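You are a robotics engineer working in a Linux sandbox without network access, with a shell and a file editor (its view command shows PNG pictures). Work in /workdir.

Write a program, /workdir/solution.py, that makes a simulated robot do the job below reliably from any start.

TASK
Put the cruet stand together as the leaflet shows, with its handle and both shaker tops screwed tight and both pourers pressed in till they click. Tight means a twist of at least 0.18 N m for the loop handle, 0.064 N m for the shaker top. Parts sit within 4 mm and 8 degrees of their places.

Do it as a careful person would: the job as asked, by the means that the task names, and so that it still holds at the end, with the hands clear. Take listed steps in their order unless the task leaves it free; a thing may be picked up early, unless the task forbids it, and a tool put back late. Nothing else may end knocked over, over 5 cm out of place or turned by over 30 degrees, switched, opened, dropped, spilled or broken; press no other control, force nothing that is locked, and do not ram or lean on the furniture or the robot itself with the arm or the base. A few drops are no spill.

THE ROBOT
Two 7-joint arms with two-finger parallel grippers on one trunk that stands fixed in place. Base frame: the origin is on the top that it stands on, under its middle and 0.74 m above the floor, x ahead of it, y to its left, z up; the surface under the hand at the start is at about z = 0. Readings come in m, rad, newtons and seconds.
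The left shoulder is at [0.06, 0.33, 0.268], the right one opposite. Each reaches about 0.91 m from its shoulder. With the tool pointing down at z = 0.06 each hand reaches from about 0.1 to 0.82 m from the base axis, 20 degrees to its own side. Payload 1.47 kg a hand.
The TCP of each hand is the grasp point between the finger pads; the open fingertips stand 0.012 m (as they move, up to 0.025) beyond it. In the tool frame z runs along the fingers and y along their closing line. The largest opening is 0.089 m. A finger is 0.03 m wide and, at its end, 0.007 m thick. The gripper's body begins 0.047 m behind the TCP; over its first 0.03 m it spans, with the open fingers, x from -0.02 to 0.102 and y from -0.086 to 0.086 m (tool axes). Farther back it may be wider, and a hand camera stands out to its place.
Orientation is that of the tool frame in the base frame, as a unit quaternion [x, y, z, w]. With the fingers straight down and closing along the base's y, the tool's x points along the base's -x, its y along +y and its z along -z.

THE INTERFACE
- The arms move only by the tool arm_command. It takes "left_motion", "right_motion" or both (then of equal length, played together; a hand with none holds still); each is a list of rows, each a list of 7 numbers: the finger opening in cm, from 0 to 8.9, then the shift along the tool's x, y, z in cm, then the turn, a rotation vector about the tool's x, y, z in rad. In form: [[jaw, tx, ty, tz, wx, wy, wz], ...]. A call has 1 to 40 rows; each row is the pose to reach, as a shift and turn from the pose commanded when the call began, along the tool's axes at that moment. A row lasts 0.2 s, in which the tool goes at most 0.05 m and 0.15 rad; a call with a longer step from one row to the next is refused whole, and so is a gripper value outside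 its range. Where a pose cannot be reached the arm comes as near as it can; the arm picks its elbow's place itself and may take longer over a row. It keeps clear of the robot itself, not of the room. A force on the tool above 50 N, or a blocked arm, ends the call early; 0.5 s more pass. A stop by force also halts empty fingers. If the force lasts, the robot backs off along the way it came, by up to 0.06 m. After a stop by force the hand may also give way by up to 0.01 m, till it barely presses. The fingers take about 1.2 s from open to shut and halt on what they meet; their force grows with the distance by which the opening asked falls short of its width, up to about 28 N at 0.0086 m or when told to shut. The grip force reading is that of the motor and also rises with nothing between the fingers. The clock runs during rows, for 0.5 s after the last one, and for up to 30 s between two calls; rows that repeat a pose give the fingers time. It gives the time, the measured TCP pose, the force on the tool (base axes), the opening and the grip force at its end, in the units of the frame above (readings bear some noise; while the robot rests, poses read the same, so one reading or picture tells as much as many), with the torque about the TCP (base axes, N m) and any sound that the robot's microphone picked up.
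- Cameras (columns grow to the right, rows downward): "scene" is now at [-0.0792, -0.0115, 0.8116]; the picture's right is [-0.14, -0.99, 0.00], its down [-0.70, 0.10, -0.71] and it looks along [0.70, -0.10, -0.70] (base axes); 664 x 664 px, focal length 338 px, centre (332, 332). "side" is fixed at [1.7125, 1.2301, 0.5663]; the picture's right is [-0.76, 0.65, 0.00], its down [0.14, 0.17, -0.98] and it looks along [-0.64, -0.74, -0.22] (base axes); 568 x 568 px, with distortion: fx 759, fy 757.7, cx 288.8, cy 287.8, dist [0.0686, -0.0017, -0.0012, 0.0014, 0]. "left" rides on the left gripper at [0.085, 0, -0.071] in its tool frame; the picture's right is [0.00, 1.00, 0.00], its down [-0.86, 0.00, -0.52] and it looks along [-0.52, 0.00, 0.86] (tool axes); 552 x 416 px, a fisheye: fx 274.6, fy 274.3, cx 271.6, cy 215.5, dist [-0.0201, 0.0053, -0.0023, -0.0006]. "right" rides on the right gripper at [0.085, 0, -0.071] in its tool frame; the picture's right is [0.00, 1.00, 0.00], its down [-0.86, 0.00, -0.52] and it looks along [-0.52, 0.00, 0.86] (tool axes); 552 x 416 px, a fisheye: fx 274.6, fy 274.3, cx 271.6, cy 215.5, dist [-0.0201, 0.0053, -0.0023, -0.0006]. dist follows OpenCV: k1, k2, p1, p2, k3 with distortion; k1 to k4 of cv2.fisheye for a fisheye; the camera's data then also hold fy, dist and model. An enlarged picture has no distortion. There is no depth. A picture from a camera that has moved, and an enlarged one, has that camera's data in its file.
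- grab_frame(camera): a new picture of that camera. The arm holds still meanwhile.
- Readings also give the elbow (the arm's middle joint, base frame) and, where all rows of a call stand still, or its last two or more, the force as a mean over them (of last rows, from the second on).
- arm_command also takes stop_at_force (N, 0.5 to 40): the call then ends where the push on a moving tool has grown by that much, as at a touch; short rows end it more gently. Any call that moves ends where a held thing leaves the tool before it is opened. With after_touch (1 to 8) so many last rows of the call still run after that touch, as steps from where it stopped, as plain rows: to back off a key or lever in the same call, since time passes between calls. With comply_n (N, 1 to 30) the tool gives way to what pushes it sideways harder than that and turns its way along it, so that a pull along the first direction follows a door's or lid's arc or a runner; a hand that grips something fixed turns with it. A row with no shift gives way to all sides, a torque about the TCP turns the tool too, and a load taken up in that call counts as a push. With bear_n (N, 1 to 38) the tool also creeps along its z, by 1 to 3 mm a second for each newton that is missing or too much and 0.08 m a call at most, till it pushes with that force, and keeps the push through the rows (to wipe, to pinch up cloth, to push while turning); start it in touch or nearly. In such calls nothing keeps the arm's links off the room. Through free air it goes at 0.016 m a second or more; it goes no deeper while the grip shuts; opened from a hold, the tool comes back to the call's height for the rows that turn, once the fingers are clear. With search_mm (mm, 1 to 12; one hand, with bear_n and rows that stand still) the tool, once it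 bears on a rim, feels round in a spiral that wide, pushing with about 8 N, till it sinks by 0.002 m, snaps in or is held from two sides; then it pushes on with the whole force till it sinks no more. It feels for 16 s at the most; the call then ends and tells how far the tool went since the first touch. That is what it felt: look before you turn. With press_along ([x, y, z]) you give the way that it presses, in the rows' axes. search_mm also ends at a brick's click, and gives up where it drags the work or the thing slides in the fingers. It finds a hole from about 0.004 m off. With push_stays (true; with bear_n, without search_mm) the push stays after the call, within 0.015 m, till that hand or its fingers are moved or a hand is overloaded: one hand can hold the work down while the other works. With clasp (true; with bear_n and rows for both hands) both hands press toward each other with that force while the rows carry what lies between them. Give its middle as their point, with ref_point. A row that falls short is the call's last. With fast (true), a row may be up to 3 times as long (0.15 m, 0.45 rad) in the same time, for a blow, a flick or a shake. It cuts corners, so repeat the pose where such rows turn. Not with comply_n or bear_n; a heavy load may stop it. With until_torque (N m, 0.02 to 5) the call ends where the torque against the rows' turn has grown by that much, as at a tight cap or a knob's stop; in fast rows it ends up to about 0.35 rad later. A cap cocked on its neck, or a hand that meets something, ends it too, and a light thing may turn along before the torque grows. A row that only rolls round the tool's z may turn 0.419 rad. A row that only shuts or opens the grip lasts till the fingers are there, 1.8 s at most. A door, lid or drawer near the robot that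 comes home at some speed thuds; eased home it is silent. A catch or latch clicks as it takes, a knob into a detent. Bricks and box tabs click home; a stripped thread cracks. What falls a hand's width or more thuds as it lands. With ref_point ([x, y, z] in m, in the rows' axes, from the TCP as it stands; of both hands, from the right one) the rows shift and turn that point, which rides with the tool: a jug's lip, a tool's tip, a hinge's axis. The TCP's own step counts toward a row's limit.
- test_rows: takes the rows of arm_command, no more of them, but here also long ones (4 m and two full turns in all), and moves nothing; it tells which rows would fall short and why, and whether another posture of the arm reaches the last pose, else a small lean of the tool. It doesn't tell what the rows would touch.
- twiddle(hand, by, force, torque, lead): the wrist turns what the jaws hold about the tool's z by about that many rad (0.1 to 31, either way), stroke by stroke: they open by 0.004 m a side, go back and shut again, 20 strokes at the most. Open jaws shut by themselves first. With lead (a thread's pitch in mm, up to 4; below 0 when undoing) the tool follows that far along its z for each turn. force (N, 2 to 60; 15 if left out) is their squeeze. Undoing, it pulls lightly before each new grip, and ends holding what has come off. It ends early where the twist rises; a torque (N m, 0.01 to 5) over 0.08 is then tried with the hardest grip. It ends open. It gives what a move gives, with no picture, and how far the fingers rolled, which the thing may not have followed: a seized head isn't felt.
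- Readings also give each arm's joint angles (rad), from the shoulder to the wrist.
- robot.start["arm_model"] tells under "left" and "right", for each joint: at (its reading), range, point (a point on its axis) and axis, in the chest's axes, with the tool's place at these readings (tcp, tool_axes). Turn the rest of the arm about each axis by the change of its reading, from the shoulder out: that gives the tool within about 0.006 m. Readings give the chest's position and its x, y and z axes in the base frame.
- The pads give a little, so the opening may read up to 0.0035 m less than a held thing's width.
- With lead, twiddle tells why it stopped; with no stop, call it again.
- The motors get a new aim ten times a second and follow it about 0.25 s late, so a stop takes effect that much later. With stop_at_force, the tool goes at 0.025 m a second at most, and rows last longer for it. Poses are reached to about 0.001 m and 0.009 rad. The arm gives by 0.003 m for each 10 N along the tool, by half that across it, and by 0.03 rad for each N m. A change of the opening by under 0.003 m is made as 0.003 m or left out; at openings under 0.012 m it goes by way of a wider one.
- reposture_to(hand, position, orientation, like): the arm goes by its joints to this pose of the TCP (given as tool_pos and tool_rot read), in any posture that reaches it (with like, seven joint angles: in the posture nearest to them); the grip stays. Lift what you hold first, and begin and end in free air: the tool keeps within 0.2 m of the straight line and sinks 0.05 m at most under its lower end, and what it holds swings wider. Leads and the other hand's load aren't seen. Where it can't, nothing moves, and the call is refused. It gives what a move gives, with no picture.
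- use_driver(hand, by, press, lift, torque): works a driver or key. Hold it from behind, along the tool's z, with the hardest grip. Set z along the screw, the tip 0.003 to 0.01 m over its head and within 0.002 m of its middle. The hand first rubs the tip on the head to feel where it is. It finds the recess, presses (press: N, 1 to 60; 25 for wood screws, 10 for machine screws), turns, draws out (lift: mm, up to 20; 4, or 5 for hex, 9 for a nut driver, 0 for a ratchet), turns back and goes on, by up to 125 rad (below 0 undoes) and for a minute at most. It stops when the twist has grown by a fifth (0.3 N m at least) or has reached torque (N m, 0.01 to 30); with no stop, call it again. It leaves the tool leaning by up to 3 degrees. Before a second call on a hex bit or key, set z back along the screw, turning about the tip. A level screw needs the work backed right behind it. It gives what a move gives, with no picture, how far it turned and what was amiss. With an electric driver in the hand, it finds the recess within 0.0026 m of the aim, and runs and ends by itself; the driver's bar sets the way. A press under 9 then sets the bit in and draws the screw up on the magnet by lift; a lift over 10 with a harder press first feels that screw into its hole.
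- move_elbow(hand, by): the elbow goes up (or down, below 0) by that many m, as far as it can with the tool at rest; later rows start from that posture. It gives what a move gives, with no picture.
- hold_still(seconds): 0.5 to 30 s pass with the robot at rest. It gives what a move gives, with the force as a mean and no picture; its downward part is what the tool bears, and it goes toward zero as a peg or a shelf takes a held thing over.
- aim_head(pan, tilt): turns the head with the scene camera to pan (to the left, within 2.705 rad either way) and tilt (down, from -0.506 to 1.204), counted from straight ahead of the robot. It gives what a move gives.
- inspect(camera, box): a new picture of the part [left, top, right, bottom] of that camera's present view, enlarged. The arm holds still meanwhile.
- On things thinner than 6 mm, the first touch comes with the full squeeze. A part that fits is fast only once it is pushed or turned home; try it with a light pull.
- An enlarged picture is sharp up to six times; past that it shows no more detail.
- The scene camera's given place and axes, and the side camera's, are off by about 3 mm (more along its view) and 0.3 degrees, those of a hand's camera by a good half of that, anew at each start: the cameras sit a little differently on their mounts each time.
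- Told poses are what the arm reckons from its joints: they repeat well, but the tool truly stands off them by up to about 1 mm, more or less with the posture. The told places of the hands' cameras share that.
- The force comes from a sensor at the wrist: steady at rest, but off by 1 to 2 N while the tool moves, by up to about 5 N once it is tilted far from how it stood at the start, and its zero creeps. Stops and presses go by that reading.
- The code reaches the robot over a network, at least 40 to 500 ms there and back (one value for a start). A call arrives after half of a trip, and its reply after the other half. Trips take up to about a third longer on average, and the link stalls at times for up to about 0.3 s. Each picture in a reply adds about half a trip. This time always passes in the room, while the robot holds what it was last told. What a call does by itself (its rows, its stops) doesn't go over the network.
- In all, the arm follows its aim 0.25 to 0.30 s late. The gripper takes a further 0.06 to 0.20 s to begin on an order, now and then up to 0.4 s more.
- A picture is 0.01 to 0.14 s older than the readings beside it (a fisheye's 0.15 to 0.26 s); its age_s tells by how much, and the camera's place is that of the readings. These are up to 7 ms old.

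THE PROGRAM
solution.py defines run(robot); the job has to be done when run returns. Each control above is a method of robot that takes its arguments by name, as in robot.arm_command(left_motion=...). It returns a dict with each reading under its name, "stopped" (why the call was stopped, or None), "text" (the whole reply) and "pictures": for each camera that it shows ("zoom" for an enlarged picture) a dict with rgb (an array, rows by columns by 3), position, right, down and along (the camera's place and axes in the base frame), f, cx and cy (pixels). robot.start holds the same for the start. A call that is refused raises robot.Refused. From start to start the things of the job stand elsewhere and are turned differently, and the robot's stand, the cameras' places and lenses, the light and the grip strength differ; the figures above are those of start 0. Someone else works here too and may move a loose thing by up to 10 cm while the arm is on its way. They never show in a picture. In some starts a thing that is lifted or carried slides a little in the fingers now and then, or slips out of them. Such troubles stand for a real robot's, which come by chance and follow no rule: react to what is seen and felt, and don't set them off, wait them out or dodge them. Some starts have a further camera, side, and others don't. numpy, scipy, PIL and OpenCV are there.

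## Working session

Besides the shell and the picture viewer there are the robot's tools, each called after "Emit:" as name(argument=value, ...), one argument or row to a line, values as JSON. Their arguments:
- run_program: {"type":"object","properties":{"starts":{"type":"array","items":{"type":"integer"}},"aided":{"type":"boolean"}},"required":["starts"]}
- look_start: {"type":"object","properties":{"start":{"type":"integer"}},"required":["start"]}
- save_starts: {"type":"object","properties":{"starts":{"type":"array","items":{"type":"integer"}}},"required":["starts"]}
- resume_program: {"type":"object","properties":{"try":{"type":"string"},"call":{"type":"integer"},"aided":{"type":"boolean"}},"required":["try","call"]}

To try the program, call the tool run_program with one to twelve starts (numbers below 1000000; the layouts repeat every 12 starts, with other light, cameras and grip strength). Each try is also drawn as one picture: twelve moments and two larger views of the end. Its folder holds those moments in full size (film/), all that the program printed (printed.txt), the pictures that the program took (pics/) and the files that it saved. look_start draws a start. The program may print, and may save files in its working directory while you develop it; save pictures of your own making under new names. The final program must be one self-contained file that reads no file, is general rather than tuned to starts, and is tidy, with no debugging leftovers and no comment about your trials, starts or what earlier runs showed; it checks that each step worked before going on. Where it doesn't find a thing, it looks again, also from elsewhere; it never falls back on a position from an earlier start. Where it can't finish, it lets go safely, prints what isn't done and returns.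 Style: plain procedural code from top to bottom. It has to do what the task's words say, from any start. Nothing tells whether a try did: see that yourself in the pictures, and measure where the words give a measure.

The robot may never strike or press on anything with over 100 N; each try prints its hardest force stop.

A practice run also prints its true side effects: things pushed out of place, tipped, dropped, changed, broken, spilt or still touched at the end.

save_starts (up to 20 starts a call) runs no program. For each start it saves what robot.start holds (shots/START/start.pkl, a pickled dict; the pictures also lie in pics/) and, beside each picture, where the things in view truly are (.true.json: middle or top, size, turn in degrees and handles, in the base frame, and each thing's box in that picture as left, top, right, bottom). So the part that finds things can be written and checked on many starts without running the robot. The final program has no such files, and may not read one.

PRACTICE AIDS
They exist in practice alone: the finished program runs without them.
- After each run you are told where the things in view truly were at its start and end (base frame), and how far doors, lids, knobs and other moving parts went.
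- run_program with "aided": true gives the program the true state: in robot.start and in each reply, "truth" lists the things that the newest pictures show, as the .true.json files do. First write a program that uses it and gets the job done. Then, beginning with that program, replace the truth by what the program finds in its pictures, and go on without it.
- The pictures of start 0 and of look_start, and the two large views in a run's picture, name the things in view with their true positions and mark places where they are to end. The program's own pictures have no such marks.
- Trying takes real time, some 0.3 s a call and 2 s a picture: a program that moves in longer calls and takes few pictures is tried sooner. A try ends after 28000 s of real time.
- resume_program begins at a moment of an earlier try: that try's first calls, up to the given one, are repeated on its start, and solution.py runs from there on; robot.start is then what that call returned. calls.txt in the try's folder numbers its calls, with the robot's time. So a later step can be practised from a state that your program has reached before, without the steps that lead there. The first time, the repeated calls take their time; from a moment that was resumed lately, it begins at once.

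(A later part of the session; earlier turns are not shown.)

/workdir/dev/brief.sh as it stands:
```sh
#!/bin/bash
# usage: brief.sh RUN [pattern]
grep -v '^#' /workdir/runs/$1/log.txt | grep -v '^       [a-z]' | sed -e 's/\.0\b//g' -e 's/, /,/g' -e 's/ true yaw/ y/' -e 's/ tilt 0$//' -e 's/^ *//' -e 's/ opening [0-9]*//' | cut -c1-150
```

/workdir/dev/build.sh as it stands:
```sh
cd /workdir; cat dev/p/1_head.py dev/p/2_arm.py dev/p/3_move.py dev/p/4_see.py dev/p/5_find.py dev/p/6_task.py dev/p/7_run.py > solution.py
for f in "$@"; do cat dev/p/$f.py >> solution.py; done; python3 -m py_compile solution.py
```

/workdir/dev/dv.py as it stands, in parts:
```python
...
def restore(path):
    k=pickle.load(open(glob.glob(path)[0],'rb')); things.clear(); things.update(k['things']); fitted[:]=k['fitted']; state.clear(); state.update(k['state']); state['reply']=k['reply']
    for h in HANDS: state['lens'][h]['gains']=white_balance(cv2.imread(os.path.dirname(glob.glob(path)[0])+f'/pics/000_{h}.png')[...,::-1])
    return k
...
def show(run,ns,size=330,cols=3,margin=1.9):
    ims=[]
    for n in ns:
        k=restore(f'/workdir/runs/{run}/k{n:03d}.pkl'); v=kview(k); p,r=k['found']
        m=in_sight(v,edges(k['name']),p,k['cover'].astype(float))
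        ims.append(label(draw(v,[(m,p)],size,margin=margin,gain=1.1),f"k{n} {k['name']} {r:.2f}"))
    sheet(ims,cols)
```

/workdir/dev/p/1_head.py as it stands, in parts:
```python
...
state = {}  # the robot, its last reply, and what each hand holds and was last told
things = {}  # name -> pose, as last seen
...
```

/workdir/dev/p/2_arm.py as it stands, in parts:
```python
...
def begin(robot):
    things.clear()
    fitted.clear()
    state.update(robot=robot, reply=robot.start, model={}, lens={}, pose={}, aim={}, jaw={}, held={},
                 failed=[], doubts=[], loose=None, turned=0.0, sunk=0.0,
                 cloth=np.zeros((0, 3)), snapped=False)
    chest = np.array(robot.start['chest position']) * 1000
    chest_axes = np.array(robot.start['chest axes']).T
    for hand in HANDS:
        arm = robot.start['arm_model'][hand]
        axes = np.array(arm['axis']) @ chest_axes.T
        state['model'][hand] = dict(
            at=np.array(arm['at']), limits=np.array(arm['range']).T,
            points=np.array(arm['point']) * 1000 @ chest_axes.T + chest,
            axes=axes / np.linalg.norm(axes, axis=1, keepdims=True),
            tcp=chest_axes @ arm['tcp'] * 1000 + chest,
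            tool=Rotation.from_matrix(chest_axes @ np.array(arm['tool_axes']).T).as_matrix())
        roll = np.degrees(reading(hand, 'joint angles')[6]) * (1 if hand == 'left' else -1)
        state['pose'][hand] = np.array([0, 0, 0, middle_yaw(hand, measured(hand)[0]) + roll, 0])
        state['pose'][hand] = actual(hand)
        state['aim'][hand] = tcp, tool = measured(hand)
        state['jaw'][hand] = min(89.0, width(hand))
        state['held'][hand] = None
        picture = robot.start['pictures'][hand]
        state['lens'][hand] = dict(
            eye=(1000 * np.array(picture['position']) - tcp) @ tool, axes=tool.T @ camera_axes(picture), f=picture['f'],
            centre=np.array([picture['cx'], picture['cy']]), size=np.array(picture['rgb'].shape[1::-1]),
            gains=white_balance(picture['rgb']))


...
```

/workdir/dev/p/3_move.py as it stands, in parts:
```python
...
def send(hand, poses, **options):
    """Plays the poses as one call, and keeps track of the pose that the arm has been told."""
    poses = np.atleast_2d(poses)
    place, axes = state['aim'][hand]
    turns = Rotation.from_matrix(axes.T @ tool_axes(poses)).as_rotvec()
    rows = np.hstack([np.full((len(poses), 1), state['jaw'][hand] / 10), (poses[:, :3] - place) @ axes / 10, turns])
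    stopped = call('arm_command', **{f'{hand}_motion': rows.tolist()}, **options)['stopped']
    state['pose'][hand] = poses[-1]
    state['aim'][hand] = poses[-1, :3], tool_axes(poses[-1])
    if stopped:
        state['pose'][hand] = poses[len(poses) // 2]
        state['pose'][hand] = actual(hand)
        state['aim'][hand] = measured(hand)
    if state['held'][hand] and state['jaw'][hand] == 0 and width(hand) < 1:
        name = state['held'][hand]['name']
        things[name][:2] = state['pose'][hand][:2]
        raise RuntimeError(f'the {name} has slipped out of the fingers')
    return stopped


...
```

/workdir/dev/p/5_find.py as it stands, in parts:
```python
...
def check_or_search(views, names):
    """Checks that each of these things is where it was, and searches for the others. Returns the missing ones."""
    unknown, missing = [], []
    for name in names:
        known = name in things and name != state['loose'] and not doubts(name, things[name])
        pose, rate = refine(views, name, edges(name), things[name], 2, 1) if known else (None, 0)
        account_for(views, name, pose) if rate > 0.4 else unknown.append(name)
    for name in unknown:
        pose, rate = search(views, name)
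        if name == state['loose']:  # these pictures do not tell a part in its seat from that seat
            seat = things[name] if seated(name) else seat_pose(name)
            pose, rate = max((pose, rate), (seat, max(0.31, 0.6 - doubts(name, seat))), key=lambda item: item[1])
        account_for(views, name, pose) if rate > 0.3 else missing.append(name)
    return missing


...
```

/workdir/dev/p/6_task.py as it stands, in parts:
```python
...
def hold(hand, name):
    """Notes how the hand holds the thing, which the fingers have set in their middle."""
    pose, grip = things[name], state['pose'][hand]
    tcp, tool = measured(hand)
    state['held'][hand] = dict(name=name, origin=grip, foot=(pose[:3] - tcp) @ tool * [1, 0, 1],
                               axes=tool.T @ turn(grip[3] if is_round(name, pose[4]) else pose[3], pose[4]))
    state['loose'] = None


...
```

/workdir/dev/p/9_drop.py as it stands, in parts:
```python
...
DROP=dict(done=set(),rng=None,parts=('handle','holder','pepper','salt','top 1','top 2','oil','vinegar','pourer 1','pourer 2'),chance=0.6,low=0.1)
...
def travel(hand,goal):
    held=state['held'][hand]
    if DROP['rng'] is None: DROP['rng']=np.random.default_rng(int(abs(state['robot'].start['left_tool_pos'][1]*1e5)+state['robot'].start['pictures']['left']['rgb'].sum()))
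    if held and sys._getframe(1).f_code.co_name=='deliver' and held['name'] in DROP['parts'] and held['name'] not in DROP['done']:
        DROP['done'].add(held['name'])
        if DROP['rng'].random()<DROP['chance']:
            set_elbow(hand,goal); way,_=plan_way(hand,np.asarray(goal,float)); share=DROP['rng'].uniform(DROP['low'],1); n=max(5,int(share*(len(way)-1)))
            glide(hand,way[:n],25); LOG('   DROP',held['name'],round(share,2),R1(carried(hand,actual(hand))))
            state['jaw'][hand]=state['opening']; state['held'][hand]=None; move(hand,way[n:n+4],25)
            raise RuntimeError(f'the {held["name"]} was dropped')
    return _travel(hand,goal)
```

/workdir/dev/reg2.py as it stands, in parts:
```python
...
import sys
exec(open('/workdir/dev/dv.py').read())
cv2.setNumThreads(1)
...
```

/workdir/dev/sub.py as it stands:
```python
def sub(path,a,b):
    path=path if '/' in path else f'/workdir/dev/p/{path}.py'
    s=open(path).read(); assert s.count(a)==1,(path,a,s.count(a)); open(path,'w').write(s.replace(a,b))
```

```bash
cd /workdir && python3 - <<'E'
exec(open('/workdir/dev/sub.py').read())
sub('3_move',"""        name = state['held'][hand]['name']
        things[name][:2]""","""        name = state['fallen'] = state['held'][hand]['name']
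        things[name][:2]""")
sub('5_find',"name != state['loose'] and not doubts","name not in (state['loose'], state['fallen']) and not doubts")
sub('6_task',"    state['loose'] = None\n","    state.update(loose=None, fallen=None)\n")
sub('1_head',"""failed=[], doubts=[], loose=None, turned=0.0, sunk=0.0,
                 cloth=np.zeros((0, 3)), snapped=False)""","""failed=[], doubts=[], loose=None, fallen=None, turned=0.0, sunk=0.0, cloth=np.zeros((0, 3)), snapped=False)""")
sub('9_drop',"""            raise RuntimeError(f'the {held""","""            state['fallen']=held['name']; things[held['name']][:2]=way[n-1][:2]+DROP['rng'].normal(0,8,2)
            raise RuntimeError(f'the {held""")
s=open('dev/dv.py').read()
s=s.replace("state.update(k['state']);","state['fallen']=None; state.update(k['state']);")
open('dev/dv.py','w').write(s)
E
grep -n "range(8)" dev/p/7_run.py; bash dev/build.sh 8_dev 9_drop; grep -n "left the tool" -B3 -A3 runs/045_start60/log.txt | cut -c1-260 | head -20
```

```text
16:    for mishaps in range(8):
123-#103 196 grasp<insert r [568.4, -580.9, 115.0, 76.0, -0.0] F[0.2, -0.4, 0.3] T0.01 w39.5 [0.08, 0.53, -0.63, 1.78, 0.37, 0.96, 1.12]
124-#104 198 grasp<insert r [568.3, -580.4, 80.3, 76.0, -0.0] F[-0.2, -0.2, 0.0] T0.01 w39.5 [0.06, 0.58, -0.6, 1.8, 0.41, 0.88, 1.09]
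125-#105 200 set_jaws<grasp r [568.2, -580.4, 80.2, 76.0, -0.0] F[-0.4, -0.2, -0.1] T0.0 w8.1 [0.06, 0.58, -0.6, 1.8, 0.41, 0.88, 1.09]
126:#106 205 travel<travel r [505.1, -122.0, 161.0, -163.4, 0.1] F[0.0, -0.6, -0.1] T0.01 w0.0 [0.55, 0.14, -0.11, 2.07, 0.02, 0.93, 0.14] stopped in row 21 (right hand): the held thing left the tool
127-!! Mishap: the handle has slipped out of the fingers.
128-#107 207 set_jaws<let_go r [505.2, -122.1, 161.0, -163.4, 0.2] F[-0.1, -0.6, 0.0] T0.0 w40.0 [0.54, 0.14, -0.11, 2.07, 0.02, 0.93, 0.14]
129-#108 211 let_go<attempt r [505.2, -121.9, 221.3, -163.4, 0.2] F[-0.5, -0.4, 0.0] T0.0 w40.0 [0.54, 0.08, -0.1, 1.97, 0.01, 1.09, 0.14]
Traceback (most recent call last):
  File "<stdin>", line 7, in <module>
  File "<string>", line 3, in sub
AssertionError: ('/workdir/dev/p/1_head.py', 'failed=[], doubts=[], loose=None, turned=0.0, sunk=0.0,\n                 cloth=np.zeros((0, 3)), snapped=False)', 0)
```

```bash
cd /workdir && python3 - <<'E'
exec(open('/workdir/dev/sub.py').read())
sub('2_arm',"""failed=[], doubts=[], loose=None, turned=0.0, sunk=0.0,
                 cloth=np.zeros((0, 3)), snapped=False)""","""failed=[], doubts=[], loose=None, fallen=None, turned=0.0, sunk=0.0, cloth=np.zeros((0, 3)), snapped=False)""")
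sub('9_drop',"""            raise RuntimeError(f'the {held""","""            state['fallen']=held['name']; things[held['name']][:2]=way[n-1][:2]+DROP['rng'].normal(0,8,2)
            raise RuntimeError(f'the {held""")
s=open('dev/dv.py').read()
s=s.replace("state.update(k['state']);","state['fallen']=None; state.update(k['state']);")
open('dev/dv.py','w').write(s)
E
bash dev/build.sh 8_dev 9_drop; grep -n "fallen" solution.py
```

```text
213:                 failed=[], doubts=[], loose=None, fallen=None, turned=0.0, sunk=0.0, cloth=np.zeros((0, 3)), snapped=False)
370:        name = state['fallen'] = state['held'][hand]['name']
755:# The ways in which a fallen thing may lean on others, as (height of its lowest point, tilt).
934:        known = name in things and name not in (state['loose'], state['fallen']) and not doubts(name, things[name])
1118:    state.update(loose=None, fallen=None)
1728:            state['fallen']=held['name']; things[held['name']][:2]=way[n-1][:2]+DROP['rng'].normal(0,8,2)
```

Emit:
run_program(
  starts=[60,61,62,63,64,65,67],
  aided=true,
)

```text
start 60: the program ran to its end; ended at 1482 s after 860 calls; force stops 0; side effects: none; picture: runs/046_start60/film.png
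truly, at the start (base frame, m): cruet stand dish middle [0.567, -0.19, 0.044], turned -154.0 degrees; ring carrier middle [0.497, -0.463, 0.038], turned 78.0 degrees; oil cruet middle [0.66, -0.442, 0.059], turned 78.0 degrees; vinegar cruet middle [0.447, 0.105, 0.059], turned 90.0 degrees; salt shaker middle [0.547, 0.105, 0.035], turned 90.0 degrees; pepper shaker middle [0.643, -0.52, 0.035], turned 78.0 degrees; toothpick holder middle [0.637, 0.1, 0.038], turned 90.0 degrees; loop handle middle [0.568, -0.581, 0.052], turned 78.0 degrees; pourer middle [0.484, 0.172, 0.016], turned -130.0 degrees; pourer middle [0.447, 0.282, 0.016], turned -134.0 degrees; shaker top middle [0.542, 0.334, 0.009], turned -163.0 degrees; shaker top middle [0.647, 0.332, 0.009], turned 12.0 degrees; cruet leaflet middle [0.222, -0.08, 0.133], turned 88.0 degrees; right cruet tray middle [0.547, 0.175, 0.008], turned 90.0 degrees
truly, at the end (base frame, m): cruet stand dish middle [0.501, -0.079, 0.044], turned -170.0 degrees; ring carrier middle [0.5, -0.071, 0.04], turned -170.0 degrees; oil cruet middle [0.66, -0.442, 0.059], turned 78.0 degrees; vinegar cruet middle [0.421, 0.076, 0.059], turned 92.0 degrees; salt shaker middle [0.543, -0.045, 0.037], turned -59.0 degrees; pepper shaker middle [0.452, -0.06, 0.037], turned 172.0 degrees; toothpick holder middle [0.492, -0.029, 0.04], turned 130.0 degrees; loop handle middle [0.501, -0.079, 0.122], turned -168.0 degrees; pourer middle [0.454, 0.145, 0.016], turned 142.0 degrees; pourer middle [0.413, 0.253, 0.016], turned 135.0 degrees; shaker top middle [0.542, 0.334, 0.009], turned -163.0 degrees; shaker top middle [0.546, 0.158, 0.02], turned -168.0 degrees; red staff t-shirt middle [0.512, 0.487, 0.044], its own corners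 (two of the hem, then the upper outer ends) [[0.521, 0.393, 0.005], [0.493, 0.497, 0.002], [0.642, 0.406, 0.012], [0.453, 0.417, 0.001]], the middle of its top edge [0.545, 0.598, 0.005], 12% lying open; left cruet tray middle [0.546, -0.494, 0.01], turned 78.0 degrees
Mishap: the carrier has slipped out of the fingers.
Mishap: the pepper has slipped out of the fingers.
Mishap: the salt was dropped.
Mishap: the top 1 was dropped.
Mishap: the top 1 is not where it should be.
Mishap: the fingers did not get hold of the top 1.
Mishap: the top 1 is not where it should be.
Mishap: the fingers did not get hold of the top 1.
Mishap: the top 1 is not where it should be.
Mishap: the top 1 is not where it should be.
Mishap: the top 1 is not where it should be.
Not done: screwing on top 1; screwing on top 2; setting in the oil; setting in the vinegar; pressing in pourer 1; pressing in pourer 2.

start 61: the program ran to its end; ended at 1412 s after 840 calls; force stops 0; side effects: cruet top0 on the floor; picture: runs/046_start61/film.png
truly, at the start (base frame, m): cruet stand dish middle [0.516, 0.138, 0.044], turned 177.0 degrees; ring carrier middle [0.425, -0.17, 0.038], turned 99.0 degrees; oil cruet middle [0.569, -0.092, 0.059], turned 99.0 degrees; vinegar cruet middle [0.411, 0.348, 0.059], turned 90.0 degrees; salt shaker middle [0.511, 0.349, 0.035], turned 90.0 degrees; pepper shaker middle [0.581, -0.171, 0.035], turned 99.0 degrees; toothpick holder middle [0.601, 0.344, 0.038], turned 90.0 degrees; loop handle middle [0.533, -0.254, 0.052], turned 99.0 degrees; pourer middle [0.417, 0.42, 0.016], turned 71.0 degrees; pourer middle [0.606, 0.579, 0.012], turned 175.0 degrees; shaker top middle [0.495, 0.446, 0.013], turned 137.0 degrees; shaker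 top middle [0.565, 0.394, 0.013], turned 75.0 degrees; right cruet tray middle [0.511, 0.419, 0.008], turned 90.0 degrees; cruet leaflet middle [0.169, 0.005, 0.133], turned 89.0 degrees; red staff t-shirt middle [0.463, 0.737, 0.044], its own corners (two of the hem, then the upper outer ends) [[0.472, 0.642, 0.005], [0.444, 0.747, 0.002], [0.592, 0.656, 0.012], [0.403, 0.667, 0.001]], the middle of its top edge [0.495, 0.848, 0.005], 12% lying open; left cruet tray middle [0.482, -0.181, 0.01], turned 99.0 degrees
truly, at the end (base frame, m): cruet stand dish middle [0.499, 0.07, 0.044], turned -171.0 degrees; ring carrier middle [0.497, 0.079, 0.04], turned -170.0 degrees; oil cruet middle [0.569, -0.092, 0.059], turned 99.0 degrees; vinegar cruet middle [0.411, 0.348, 0.059], turned 90.0 degrees; salt shaker middle [0.54, 0.103, 0.037], turned -113.0 degrees; pepper shaker middle [0.449, 0.088, 0.037], turned -91.0 degrees; toothpick holder middle [0.49, 0.12, 0.04], turned -86.0 degrees; loop handle middle [0.499, 0.07, 0.122], turned 10.0 degrees; pourer middle [0.419, 0.419, 0.016], turned -19.0 degrees; pourer middle [0.606, 0.579, 0.012], turned 175.0 degrees; shaker top middle [1.644, 0.847, -0.731], turned 173.0 degrees; shaker top middle [0.565, 0.395, 0.013], turned 75.0 degrees; right cruet tray middle [0.511, 0.419, 0.008], turned 90.0 degrees; red staff t-shirt middle [0.463, 0.737, 0.044], its own corners (two of the hem, then the upper outer ends) [[0.472, 0.642, 0.005], [0.444, 0.747, 0.002], [0.592, 0.656, 0.012], [0.403, 0.667, 0.001]], the middle of its top edge [0.495, 0.848, 0.005], 12% lying open
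Mishap: the handle was dropped.
Mishap: the holder was dropped.
Mishap: the fingers did not get hold of the holder.
Mishap: the pepper was dropped.
Mishap: the salt was dropped.
Mishap: the top 1 was dropped.
Mishap: the top 1 is not where it should be.
Mishap: the top 1 is not where it should be.
Mishap: the top 1 is not where it should be.
Mishap: the top 1 is not where it should be.
Mishap: the top 1 is not where it should be.
Mishap: the top 1 is not where it should be.
Mishap: the top 1 is not where it should be.
Not done: screwing on top 1; screwing on top 2; setting in the oil; setting in the vinegar; pressing in pourer 1; pressing in pourer 2.

start 62: the program ran to its end; ended at 1062 s after 657 calls; force stops 0; side effects: none; picture: runs/046_start62/film.png
truly, at the start (base frame, m): cruet stand dish middle [0.638, -0.126, 0.044], turned -172.0 degrees; ring carrier middle [0.466, -0.446, 0.038], turned 86.0 degrees; oil cruet middle [0.624, -0.401, 0.059], turned 86.0 degrees; vinegar cruet middle [0.447, 0.105, 0.059], turned 90.0 degrees; salt shaker middle [0.547, 0.105, 0.035], turned 90.0 degrees; pepper shaker middle [0.619, -0.481, 0.035], turned 86.0 degrees; toothpick holder middle [0.637, 0.1, 0.038], turned 90.0 degrees; loop handle middle [0.554, -0.552, 0.052], turned 86.0 degrees; pourer middle [0.598, 0.222, 0.016], turned -60.0 degrees; pourer middle [0.594, 0.294, 0.017], turned -76.0 degrees; shaker top middle [0.491, 0.182, 0.013], turned -74.0 degrees; shaker top middle [0.505, 0.341, 0.009], turned 60.0 degrees; cruet leaflet middle [0.223, -0.061, 0.133], turned 90.0 degrees; right cruet tray middle [0.547, 0.175, 0.008], turned 90.0 degrees; red staff t-shirt middle [0.513, 0.487, 0.044], its own corners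 (two of the hem, then the upper outer ends) [[0.521, 0.392, 0.005], [0.494, 0.497, 0.002], [0.642, 0.406, 0.012], [0.453, 0.417, 0.001]], the middle of its top edge [0.545, 0.597, 0.005], 12% lying open
truly, at the end (base frame, m): cruet stand dish middle [0.501, -0.079, 0.044], turned -170.0 degrees; ring carrier middle [0.5, -0.071, 0.04], turned -170.0 degrees; oil cruet middle [0.624, -0.401, 0.059], turned 86.0 degrees; vinegar cruet middle [0.447, 0.105, 0.059], turned 90.0 degrees; salt shaker middle [0.543, -0.045, 0.037], turned 130.0 degrees; pepper shaker middle [0.452, -0.061, 0.037], turned -12.0 degrees; toothpick holder middle [0.493, -0.029, 0.04], turned 130.0 degrees; loop handle middle [0.501, -0.079, 0.122], turned -170.0 degrees; pourer middle [0.596, 0.22, 0.016], turned -144.0 degrees; pourer middle [0.594, 0.294, 0.017], turned -76.0 degrees; shaker top middle [0.562, -0.008, 0.016], turned -124.0 degrees; shaker top middle [0.505, 0.341, 0.009], turned 60.0 degrees; red staff t-shirt middle [0.513, 0.487, 0.044], its own corners (two of the hem, then the upper outer ends) [[0.521, 0.392, 0.005], [0.494, 0.497, 0.002], [0.642, 0.406, 0.012], [0.453, 0.417, 0.001]], the middle of its top edge [0.545, 0.597, 0.005], 12% lying open; left cruet tray middle [0.519, -0.469, 0.01], turned 86.0 degrees
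Mishap: the handle was dropped.
Mishap: the pepper was dropped.
Mishap: the top 1 was dropped.
Mishap: the top 1 is not where it should be.
Mishap: the top 1 is not where it should be.
Mishap: the top 1 is not where it should be.
Mishap: the top 1 is not where it should be.
Mishap: the top 1 is not where it should be.
Mishap: the top 1 is not where it should be.
Mishap: the top 1 is not where it should be.
Not done: screwing on top 1; screwing on top 2; setting in the oil; setting in the vinegar; pressing in pourer 1; pressing in pourer 2.

start 63: the program ran to its end; ended at 1482 s after 718 calls; force stops 0; side effects: none; picture: runs/046_start63/film.png
truly, at the start (base frame, m): cruet stand dish middle [0.522, -0.132, 0.044], turned 4.0 degrees; ring carrier middle [0.448, -0.5, 0.038], turned 91.0 degrees; oil cruet middle [0.602, -0.443, 0.059], turned 91.0 degrees; vinegar cruet middle [0.447, 0.105, 0.059], turned 90.0 degrees; salt shaker middle [0.547, 0.105, 0.035], turned 90.0 degrees; pepper shaker middle [0.603, -0.523, 0.035], turned 91.0 degrees; toothpick holder middle [0.637, 0.1, 0.038], turned 90.0 degrees; loop handle middle [0.543, -0.598, 0.052], turned 91.0 degrees; pourer middle [0.543, 0.19, 0.016], turned -87.0 degrees; pourer middle [0.451, 0.175, 0.016], turned 150.0 degrees; shaker top middle [0.599, 0.204, 0.013], turned -80.0 degrees; shaker top middle [0.484, 0.338, 0.009], turned -84.0 degrees; cruet leaflet middle [0.227, -0.126, 0.133], turned 88.0 degrees; right cruet tray middle [0.547, 0.175, 0.008], turned 90.0 degrees; red staff t-shirt middle [0.512, 0.487, 0.044], its own corners (two of the hem, then the upper outer ends) [[0.521, 0.393, 0.005], [0.493, 0.497, 0.002], [0.642, 0.406, 0.012], [0.453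, 0.417, 0.001]], the middle of its top edge [0.545, 0.598, 0.005], 12% lying open
truly, at the end (base frame, m): 
Mishap: the handle was dropped.
Mishap: the handle is not where it should be.
Mishap: the holder was dropped.
Mishap: the top 1 was dropped.
Mishap: there is no room to take the top 1.
Mishap: there is no room to take the top 1.
Mishap: there is no room to take the top 1.
Mishap: there is no room to take the top 1.
Mishap: there is no room to take the top 1.
Mishap: there is no room to take the top 1.
Mishap: there is no room to take the top 1.
Not done: screwing on top 1; screwing on top 2; setting in the oil; setting in the vinegar; pressing in pourer 1; pressing in pourer 2.

start 64: the program ran to its end; ended at 2152 s after 1098 calls; force stops 0; side effects: none; picture: runs/046_start64/film.png
truly, at the start (base frame, m): cruet stand dish middle [0.627, -0.084, 0.044], turned -78.0 degrees; ring carrier middle [0.467, -0.416, 0.038], turned 93.0 degrees; oil cruet middle [0.619, -0.353, 0.059], turned 93.0 degrees; vinegar cruet middle [0.447, 0.105, 0.059], turned 90.0 degrees; salt shaker middle [0.547, 0.105, 0.035], turned 90.0 degrees; pepper shaker middle [0.623, -0.433, 0.035], turned 93.0 degrees; toothpick holder middle [0.637, 0.1, 0.038], turned 90.0 degrees; loop handle middle [0.566, -0.511, 0.052], turned 93.0 degrees; pourer middle [0.485, 0.283, 0.016], turned -39.0 degrees; pourer middle [0.657, 0.176, 0.016], turned 58.0 degrees; shaker top middle [0.591, 0.345, 0.009], turned -152.0 degrees; shaker top middle [0.556, 0.157, 0.013], turned -49.0 degrees; cruet leaflet middle [0.219, -0.264, 0.133], turned 91.0 degrees; right cruet tray middle [0.547, 0.175, 0.008], turned 90.0 degrees; left cruet tray middle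 [0.523, -0.433, 0.01], turned 93.0 degrees; red staff t-shirt middle [0.512, 0.487, 0.044], its own corners (two of the hem, then the upper outer ends) [[0.521, 0.393, 0.005], [0.493, 0.497, 0.002], [0.642, 0.406, 0.012], [0.453, 0.417, 0.001]], the middle of its top edge [0.545, 0.598, 0.005], 12% lying open
truly, at the end (base frame, m): cruet stand dish middle [0.5, -0.084, 0.044], turned -21.0 degrees; ring carrier middle [0.493, -0.081, 0.04], turned -110.0 degrees; oil cruet middle [0.541, -0.061, 0.061], turned 119.0 degrees; vinegar cruet middle [0.516, -0.128, 0.061], turned 70.0 degrees; salt shaker middle [0.492, -0.032, 0.037], turned 127.0 degrees; pepper shaker middle [0.459, -0.118, 0.037], turned 60.0 degrees; toothpick holder middle [0.452, -0.066, 0.04], turned 143.0 degrees; loop handle middle [0.5, -0.084, 0.122], turned -106.0 degrees; pourer middle [0.516, -0.128, 0.131], turned -76.0 degrees; pourer middle [0.541, -0.061, 0.131], turned 50.0 degrees; shaker top middle [0.492, -0.032, 0.065], turned -102.0 degrees; shaker top middle [0.459, -0.118, 0.065], turned -170.0 degrees; red staff t-shirt middle [0.512, 0.487, 0.044], its own corners (two of the hem, then the upper outer ends) [[0.521, 0.393, 0.005], [0.493, 0.497, 0.002], [0.642, 0.406, 0.012], [0.453, 0.417, 0.001]], the middle of its top edge [0.545, 0.598, 0.005], 12% lying open; left cruet tray middle [0.523, -0.433, 0.01], turned 93.0 degrees; cruet leaflet middle [0.219, -0.264, 0.133], turned 91.0 degrees
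Mishap: the handle was dropped.
Mishap: the holder was dropped.
Mishap: the top 1 was dropped.
Mishap: the top 1 is not where it should be.
Mishap: the top 1 is not where it should be.
Mishap: the top 1 is not where it should be.
Mishap: the top 1 is not where it should be.
Mishap: the top 1 is not where it should be.
Mishap: the top 2 was dropped.
Mishap: the oil was dropped.
The cruet stand is together.

start 65: the program ran to its end; ended at 1553 s after 904 calls; force stops 0; side effects: none; picture: runs/046_start65/film.png
truly, at the start (base frame, m): cruet stand dish middle [0.586, -0.139, 0.044], turned 12.0 degrees; ring carrier middle [0.47, -0.462, 0.038], turned 98.0 degrees; oil cruet middle [0.616, -0.387, 0.059], turned 98.0 degrees; vinegar cruet middle [0.468, 0.095, 0.059], turned 96.0 degrees; salt shaker middle [0.567, 0.106, 0.035], turned 96.0 degrees; pepper shaker middle [0.627, -0.466, 0.035], turned 98.0 degrees; toothpick holder middle [0.657, 0.111, 0.038], turned 96.0 degrees; loop handle middle [0.577, -0.548, 0.052], turned 98.0 degrees; pourer middle [0.673, 0.288, 0.016], turned -13.0 degrees; pourer middle [0.584, 0.257, 0.016], turned -43.0 degrees; shaker top middle [0.468, 0.194, 0.013], turned 83.0 degrees; shaker top middle [0.56, 0.185, 0.013], turned 75.0 degrees; cruet leaflet middle [0.223, -0.038, 0.133], turned 86.0 degrees; right cruet tray middle [0.56, 0.176, 0.008], turned 96.0 degrees; red staff t-shirt middle [0.513, 0.487, 0.044], its own corners (two of the hem, then the upper outer ends) [[0.521, 0.392, 0.005], [0.494, 0.497, 0.002], [0.642, 0.406, 0.012], [0.453, 0.417, 0.001]], the middle of its top edge [0.545, 0.597, 0.005], 12% lying open
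truly, at the end (base frame, m): cruet stand dish middle [0.503, -0.083, 0.044], turned 69.0 degrees; ring carrier middle [0.496, -0.08, 0.04], turned -111.0 degrees; oil cruet middle [0.545, -0.061, 0.061], turned 126.0 degrees; vinegar cruet middle [0.518, -0.126, 0.061], turned 86.0 degrees; salt shaker middle [0.498, -0.029, 0.037], turned 87.0 degrees; pepper shaker middle [0.464, -0.117, 0.037], turned -55.0 degrees; toothpick holder middle [0.456, -0.063, 0.04], turned 117.0 degrees; loop handle middle [0.503, -0.083, 0.122], turned -111.0 degrees; pourer middle [0.545, -0.061, 0.131], turned -31.0 degrees; pourer middle [0.518, -0.126, 0.131], turned -79.0 degrees; shaker top middle [0.498, -0.029, 0.065], turned -27.0 degrees; shaker top middle [0.464, -0.117, 0.065], turned 71.0 degrees; red staff t-shirt middle [0.513, 0.487, 0.044], its own corners (two of the hem, then the upper outer ends) [[0.521, 0.392, 0.005], [0.494, 0.497, 0.002], [0.642, 0.406, 0.012], [0.453, 0.417, 0.001]], the middle of its top edge [0.545, 0.597, 0.005], 12% lying open; left cruet tray middle [0.527, -0.474, 0.01], turned 98.0 degrees
Mishap: the handle was dropped.
Mishap: the holder was dropped.
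Mishap: the fingers did not get hold of the pepper.
Mishap: the oil was dropped.
Mishap: the pourer 1 was dropped.
Mishap: the pourer 2 was dropped.
The cruet stand is together.

start 67: the program ran to its end; ended at 910 s after 568 calls; force stops 0; side effects: none; picture: runs/046_start67/film.png
truly, at the start (base frame, m): cruet stand dish middle [0.516, 0.134, 0.044], turned 83.0 degrees; ring carrier middle [0.42, -0.179, 0.038], turned 88.0 degrees; oil cruet middle [0.577, -0.13, 0.059], turned 88.0 degrees; vinegar cruet middle [0.397, 0.355, 0.059], turned 90.0 degrees; salt shaker middle [0.497, 0.355, 0.035], turned 90.0 degrees; pepper shaker middle [0.574, -0.21, 0.035], turned 88.0 degrees; toothpick holder middle [0.587, 0.35, 0.038], turned 90.0 degrees; loop handle middle [0.511, -0.283, 0.052], turned 88.0 degrees; pourer middle [0.411, 0.452, 0.016], turned -83.0 degrees; pourer middle [0.496, 0.588, 0.012], turned 29.0 degrees; shaker top middle [0.535, 0.417, 0.013], turned -179.0 degrees; shaker top middle [0.472, 0.435, 0.013], turned 14.0 degrees; right cruet tray middle [0.497, 0.425, 0.008], turned 90.0 degrees; cruet leaflet middle [0.176, -0.006, 0.133], turned 93.0 degrees; left cruet tray middle [0.474, -0.201, 0.01], turned 88.0 degrees
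truly, at the end (base frame, m): cruet stand dish middle [0.501, 0.053, 0.044], turned 100.0 degrees; ring carrier middle [0.5, 0.061, 0.04], turned -171.0 degrees; oil cruet middle [0.577, -0.149, 0.059], turned 87.0 degrees; vinegar cruet middle [0.397, 0.355, 0.059], turned 90.0 degrees; salt shaker middle [0.497, 0.355, 0.035], turned 90.0 degrees; pepper shaker middle [0.572, -0.229, 0.035], turned 87.0 degrees; toothpick holder middle [0.587, 0.35, 0.038], turned 90.0 degrees; loop handle middle [0.493, -0.065, 0.008], turned 82.0 degrees; pourer middle [0.411, 0.452, 0.016], turned -83.0 degrees; pourer middle [0.496, 0.588, 0.012], turned 29.0 degrees; shaker top middle [0.535, 0.417, 0.013], turned -179.0 degrees; shaker top middle [0.472, 0.435, 0.013], turned 14.0 degrees; right cruet tray middle [0.497, 0.425, 0.008], turned 90.0 degrees; red staff t-shirt middle [0.462, 0.737, 0.044], its own corners (two of the hem, then the upper outer ends) [[0.471, 0.643, 0.005], [0.443, 0.747, 0.002], [0.592, 0.656, 0.012], [0.403, 0.667, 0.001]], the middle of its top edge [0.495, 0.848, 0.005], 12% lying open; left cruet tray middle [0.473, -0.219, 0.01], turned 87.0 degrees
Mishap: the carrier is not where it should be.
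Mishap: the handle was dropped.
Mishap: there is no room to take the handle.
Mishap: the fingers did not get hold of the handle.
Mishap: there is no room to take the handle.
Mishap: there is no room to take the handle.
Mishap: there is no room to take the handle.
Mishap: the fingers did not get hold of the handle.
Mishap: there is no room to take the handle.
Not done: screwing on the handle; setting in the holder; setting in the pepper; setting in the salt; screwing on top 1; screwing on top 2; setting in the oil; setting in the vinegar; pressing in pourer 1; pressing in pourer 2.
```

```bash
cd /workdir; for s in 60 62; do echo "=== $s"; bash dev/brief.sh 046_start$s | awk '/DROP top 1/{p=1} p' | head -60; done
```

```text
=== 60
DROP top 1 0.43 [698.1,178.3,36,-122.7,0.1]
!! Mishap: the top 1 was dropped.
search top 1 0.73
SURVEY s076 missing [] 10 s
GRASP left [649.1,164.3,30.5,260,60] gap 14.6
LOOK k077 top 1 [653.1,176.9,22,0,180] rate 0.74 moved 1.8 ERR [1.1,-0.1,0] y -156 tilt 180
LOOK k078 top 1 [652.9,177.9,4,0,0] rate 0.44 moved 1.4 ERR [0.9,0.9,-18] y -156 tilt 180
LOOK k079 top 1 [652.8,177,22,0,180] rate 0.74 moved 0.4 ERR [0.8,0,0] y -156 tilt 180
LOOK k080 top 1 [652.5,178.2,4,0,0] rate 0.43 moved 1.5 ERR [0.5,1.2,-18] y -156 tilt 180
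LOWER short -0.4 aside [-0.8,0.1]
LOOK k081 top 1 [576.1,192.9,20,-80.6,90] rate 0.69 moved 1.6 ERR [0.5,1,0] y -170 tilt 90
GRASP left [580.3,167.2,30.5,279.4,60] gap 15.8
LOOK k082 top 1 [576.1,191.3,20,-80.6,90] rate 0.27 moved 1.6 ERR [0.5,-0.6,0] y -170 tilt 90
!! Mishap: the top 1 is not where it should be.
search top 1 0.46
SURVEY s083 missing [] 31 s
GRASP left [612.8,309.6,57.9,180.8,0] gap 16.1
LOOK k084 top 1 [613.2,305.3,16.1,90.2,90.8] rate 0.43 moved 9.1 ERR [71.2,-19.7,7] y -163
LOOK k085 top 1 [622.6,307.9,16.2,90,91.1] rate 0.40 moved 9.7 ERR [80.6,-17.1,7] y -163
LOOK k086 top 1 [643.8,308.1,16.5,90,93] rate 0.69 moved 3.3 ERR [101.8,-16.9,7] y -163
GRASP left [643.8,322.1,35,90,0] gap 3.6
LOOK k087 top 1 [651.4,308.1,12.2,90.4,65.6] rate 0.41 moved 7.6 ERR [109.3,-17.7,6.9] y -163
LOOK k088 top 1 [663.5,307.9,12.1,90.2,64.9] rate 0.44 moved 12.1 ERR [121.5,-17.9,6.9] y -163
!! Mishap: the fingers did not get hold of the top 1.
search top 1 0.46
SURVEY s089 missing [] 33 s
GRASP left [612.5,309.6,57.9,180.4,0] gap 16.1
LOOK k090 top 1 [613,306.1,16.5,84.4,93] rate 0.26 moved 9.2 ERR [71.9,-19,7] y -163
!! Mishap: the top 1 is not where it should be.
search top 1 0.46
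SURVEY s091 missing [] 37 s
GRASP left [655.5,308.8,57.9,179.2,0] gap 16.1
LOOK k092 top 1 [650.6,305.4,16.1,90,90.4] rate 0.44 moved 5.4 ERR [108.6,-19.6,7] y -163
LOOK k093 top 1 [640,304.7,16.3,89.6,91.9] rate 0.49 moved 10.5 ERR [98.1,-20.3,7] y -163
LOOK k094 top 1 [614.1,307.4,16.1,90,90.8] rate 0.39 moved 8.3 ERR [72.1,-17.6,7] y -163
GRASP left [605.1,314.4,58,180,0] gap 16.3
LOOK k095 top 1 [604.8,307.8,16.2,90.4,91.1] rate 0.40 moved 9.3 ERR [62.7,-17.2,7] y -163
LOOK k096 top 1 [597.9,307.7,16.4,90.2,92.2] rate 0.43 moved 6.9 ERR [55.9,-17.4,7] y -163
LOOK k097 top 1 [621.7,307.6,16.2,90.6,91.5] rate 0.45 moved 5.8 ERR [79.7,-17.4,7] y -163
GRASP left [621.6,321.6,35.2,90.6,0] gap 1.8
LOOK k098 top 1 [630.1,307.8,12.2,90.2,65.6] rate 0.40 moved 8.3 ERR [88,-18,6.9] y -163
LOOK k099 top 1 [637.7,307.8,12.1,89.6,64.9] rate 0.42 moved 7.6 ERR [95.7,-18,6.9] y -163
!! Mishap: the fingers did not get hold of the top 1.
search top 1 0.41
SURVEY s100 missing [] 38 s
GRASP left [614,310,57.9,178.9,0] gap 16.1
LOOK k101 top 1 [604.1,306.3,16.6,84,93.8] rate 0.22 moved 3.1 ERR [63.1,-18.8,7] y -163
!! Mishap: the top 1 is not where it should be.
search top 1 0.43
SURVEY s102 missing [] 38 s
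GRASP left [581.4,166.3,30.5,279.8,60] gap 14.9
LOOK k103 top 1 [577,191.4,20,279.8,90] rate 0.26 moved 0.5 ERR [0.5,-0.5,0] y -171 tilt 90
!! Mishap: the top 1 is not where it should be.
search top 1 0.37
SURVEY s104 missing [] 34 s
GRASP left [474.8,171.5,63.1,218.6,0] gap 11.3
LOOK k105 top 1 [470.7,179,21.7,314.2,96.8] rate 0.44 moved 10.7 ERR [-101.1,-10.4,0.6] y -171 tilt 90
LOOK k106 top 1 [472.7,179.9,21.5,310.5,95.6] rate 0.39 moved 2.2 ERR [-99.5,-10,0.6] y -171 tilt 90
LOOK k107 top 1 [460.7,169.3,21.4,309.9,94.9] rate 0.42 moved 2.2 ERR [-96.5,-9.6,0.6] y -169 tilt 90
GRASP left [472.1,169.7,62.8,219.9,0] gap 11.1
=== 62
DROP top 1 0.91 [565.5,-7.6,86.2,52.7,0.4]
!! Mishap: the top 1 was dropped.
search top 1 0.52
SURVEY s061 missing [] 39 s
GRASP right [400.9,-597.2,57.4,-183.4,0] gap 15.6
LOOK k062 top 1 [388,-592.9,15.5,271.5,87.4] rate 0.17 moved 5.2 ERR [-173.8,-593.9,-0.1] y -124 tilt 30
!! Mishap: the top 1 is not where it should be.
search top 1 0.72
SURVEY s063 missing [] 7 s
GRASP right [385,-597.9,57.5,-181.1,0] gap 15.6
LOOK k064 top 1 [386.2,-594.2,14.8,274.3,82.9] rate 0.14 moved 10.5 ERR [-175.2,-595.1,-0] y -124 tilt 30
!! Mishap: the top 1 is not where it should be.
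search top 1 0.71
SURVEY s065 missing [] 6 s
GRASP right [391.8,-592.1,75.4,-271.9,0] gap 34.3
LOOK k066 top 1 [375.1,-586.3,51.9,267.2,71.6] rate 0.23 moved 18.8 ERR [-187.3,-586.8,38.8] y -124 tilt 30
!! Mishap: the top 1 is not where it should be.
search top 1 0.61
SURVEY s067 missing [] 7 s
GRASP right [440.6,-597.9,57.5,-183.4,0] gap 15.6
LOOK k068 top 1 [424.8,-597.5,14.3,276,79.5] rate 0.13 moved 9.9 ERR [-136.3,-598.3,-0] y -124 tilt 30
!! Mishap: the top 1 is not where it should be.
search top 1 0.60
SURVEY s069 missing [] 22 s
GRASP right [456.9,-597.3,61.5,-184.1,0] gap 19.6
LOOK k070 top 1 [450.2,-597.6,19.2,272.6,85.5] rate 0.15 moved 7.9 ERR [-111.3,-598.6,3.9] y -124 tilt 30
!! Mishap: the top 1 is not where it should be.
search top 1 0.59
SURVEY s071 missing [] 27 s
GRASP right [381.2,-600.3,47.4,-271.1,0] gap 6.3
LOOK k072 top 1 [372.3,-579.6,22.9,273.4,64.9] rate 0.20 moved 11.6 ERR [-189.2,-579.7,10.7] y -124 tilt 30
!! Mishap: the top 1 is not where it should be.
search top 1 0.59
SURVEY s073 missing [] 21 s
GRASP right [455.9,-597,75.4,-273.8,0] gap 34.4
LOOK k074 top 1 [451.4,-592.7,52.9,261.9,77.6] rate 0.09 moved 10.7 ERR [-111.9,-593.5,38.8] y -124 tilt 30
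!! Mishap: the top 1 is not where it should be.
!! Not done: screwing on top 1; screwing on top 2; setting in the oil; setting in the vinegar; pressing in pourer 1; pressing in pourer 2.
```

```bash
cd /workdir && for s in 63 64; do echo "=== $s"; bash dev/brief.sh 046_start$s | awk '/DROP top 1/{p=1} p' | head -42 | cut -c1-120; done; cat > /tmp/w.py <<'E'
exec(open('/workdir/dev/dv.py').read())
show('046_start60',[77,81,82,84,86,103],size=400,cols=3,margin=2.2)
E
python3 /tmp/w.py
```

```text
=== 63
DROP top 1 0.92 [562.5,5,112.4,69,0.3]
!! Mishap: the top 1 was dropped.
search top 1 0.68
SURVEY s070 missing [] 28 s
GRASP left [523,25.5,29.7,150,0] gap 0
LOOK k071 top 1 [523.4,25.8,18,0,180] rate 0.81 moved 0.5 
LOOK k072 top 1 [522,26.2,0,0,0] rate 0.60 moved 1.2 
!! Mishap: there is no room to take the top 1.
search top 1 0.64
SURVEY s073 missing [] 26 s
GRASP left [523,26.2,29.7,150,0] gap 0
LOOK k074 top 1 [523.5,25.6,18,0,180] rate 0.80 moved 0.8 
LOOK k075 top 1 [522.4,26.4,0,0,0] rate 0.51 moved 0.6 
!! Mishap: there is no room to take the top 1.
search top 1 0.69
SURVEY s076 missing [] 26 s
GRASP left [522.8,26,29.7,150,0] gap 0
LOOK k077 top 1 [523.2,25.1,18,0,180] rate 0.81 moved 1 
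LOOK k078 top 1 [521.9,25.9,0,0,0] rate 0.54 moved 0.9 
!! Mishap: there is no room to take the top 1.
search top 1 0.65
SURVEY s079 missing [] 27 s
GRASP left [523,26.2,29.7,150,0] gap 0
LOOK k080 top 1 [523.2,25.4,18,0,180] rate 0.82 moved 0.9 
LOOK k081 top 1 [522,26.1,0,0,0] rate 0.59 moved 1 
!! Mishap: there is no room to take the top 1.
search top 1 0.66
SURVEY s082 missing [] 28 s
GRASP left [523,26.5,29.7,150,0] gap 0
LOOK k083 top 1 [523.2,25.2,18,0,180] rate 0.83 moved 1.3 
LOOK k084 top 1 [522.1,26.1,0,0,0] rate 0.56 moved 1 
!! Mishap: there is no room to take the top 1.
search top 1 0.66
SURVEY s085 missing [] 30 s
GRASP left [523.2,26.2,29.7,150,0] gap 0
LOOK k086 top 1 [523.4,25.2,18,0,180] rate 0.83 moved 1 
LOOK k087 top 1 [522,25.9,0,0,0] rate 0.60 moved 1.3 
!! Mishap: there is no room to take the top 1.
search top 1 0.69
SURVEY s088 missing [] 31 s
GRASP left [523,26.2,29.7,150,0] gap 0
LOOK k089 top 1 [523.1,25.2,18,0,180] rate 0.83 moved 1 
=== 64
DROP top 1 0.93 [561.4,-12.7,99.6,54.2,0.3]
!! Mishap: the top 1 was dropped.
search top 1 0.66
SURVEY s058 missing [] 25 s
GRASP left [581.5,33,58.2,179.6,0] gap 16.4
LOOK k059 top 1 [589.6,36.2,10.8,269.2,40.1] rate 0.66 moved 1.8 ERR [5.3,4.9,0.7] y 7 tilt 40
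LOOK k060 top 1 [589.9,36.8,10.8,270.2,40.5] rate 0.63 moved 0.6 ERR [5.7,5.5,0.7] y 7 tilt 40
LOOK k061 top 1 [602.2,30.1,9.6,256.5,28.1] rate 0.16 moved 8.7 ERR [-23.8,24.1,-8.4] y 94 tilt 180
!! Mishap: the top 1 is not where it should be.
search top 1 0.88
SURVEY s062 missing [] 20 s
GRASP left [626.5,18,26.5,90,60] gap 6.1
LOOK k063 top 1 [626.4,4.9,18,0,180] rate 0.82 moved 0.6 ERR [0.4,-1.1,0] y 94 tilt 180
LOOK k064 top 1 [626.8,4.4,0,0,0] rate 0.44 moved 0.3 ERR [0.8,-1.6,-18] y 94 tilt 180
LOOK k065 top 1 [626.8,5.1,18,0,180] rate 0.84 moved 0.5 ERR [0.8,-0.9,0] y 94 tilt 180
LOOK k066 top 1 [627.1,4.5,0,0,0] rate 0.42 moved 0.8 ERR [1.1,-1.5,-18] y 94 tilt 180
LOWER short 1.4 aside [-1.1,-0.3]
LOOK k067 top 1 [610.4,233,20,98.1,90] rate 0.16 moved 0.4 ERR [26.1,-2,0] y 170 tilt 90
!! Mishap: the top 1 is not where it should be.
search tray 2 0.82
search top 1 0.67
SURVEY s068 missing [] 26 s
GRASP left [585.8,258.9,30.5,79.5,60] gap 10.5
LOOK k069 top 1 [581.9,234.1,20,81.2,90] rate 0.31 moved 1 ERR [0.2,-1,0] y 170 tilt 90
LOOK k070 top 1 [582.1,234.2,20,81,90] rate 0.29 moved 0.3 ERR [0.5,-0.9,0] y 170 tilt 90
!! Mishap: the top 1 is not where it should be.
search top 1 0.59
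SURVEY s071 missing [] 36 s
GRASP left [585.8,259,30.5,80.6,60] gap 10.1
LOOK k072 top 1 [582.1,233.8,20,81.2,90] rate 0.30 moved 0.8 ERR [0.5,-1.3,0] y 170 tilt 90
LOOK k073 top 1 [582,233.8,20,81,90] rate 0.28 moved 0.2 ERR [0.4,-1.3,0] y 170 tilt 90
!! Mishap: the top 1 is not where it should be.
search top 1 0.47
SURVEY s074 missing [] 39 s
GRASP left [642,312,57.9,181.1,0] gap 16.1
LOOK k075 top 1 [650.7,310.5,16,96.2,90] rate 0.25 moved 5.3 ERR [66.7,75.4,-4] y 170 tilt 90
!! Mishap: the top 1 is not where it should be.
search top 1 0.47
SURVEY s076 missing [] 32 s
GRASP left [585.4,259,30.5,80.2,60] gap 10
LOOK k077 top 1 [581.7,234,20,81,90] rate 0.30 moved 1 ERR [0.1,-1.1,0] y 170 tilt 90
LOOK k078 top 1 [581.8,234.1,20,81,90] rate 0.30 moved 0.2 ERR [0.2,-1,0] y 170 tilt 90
```

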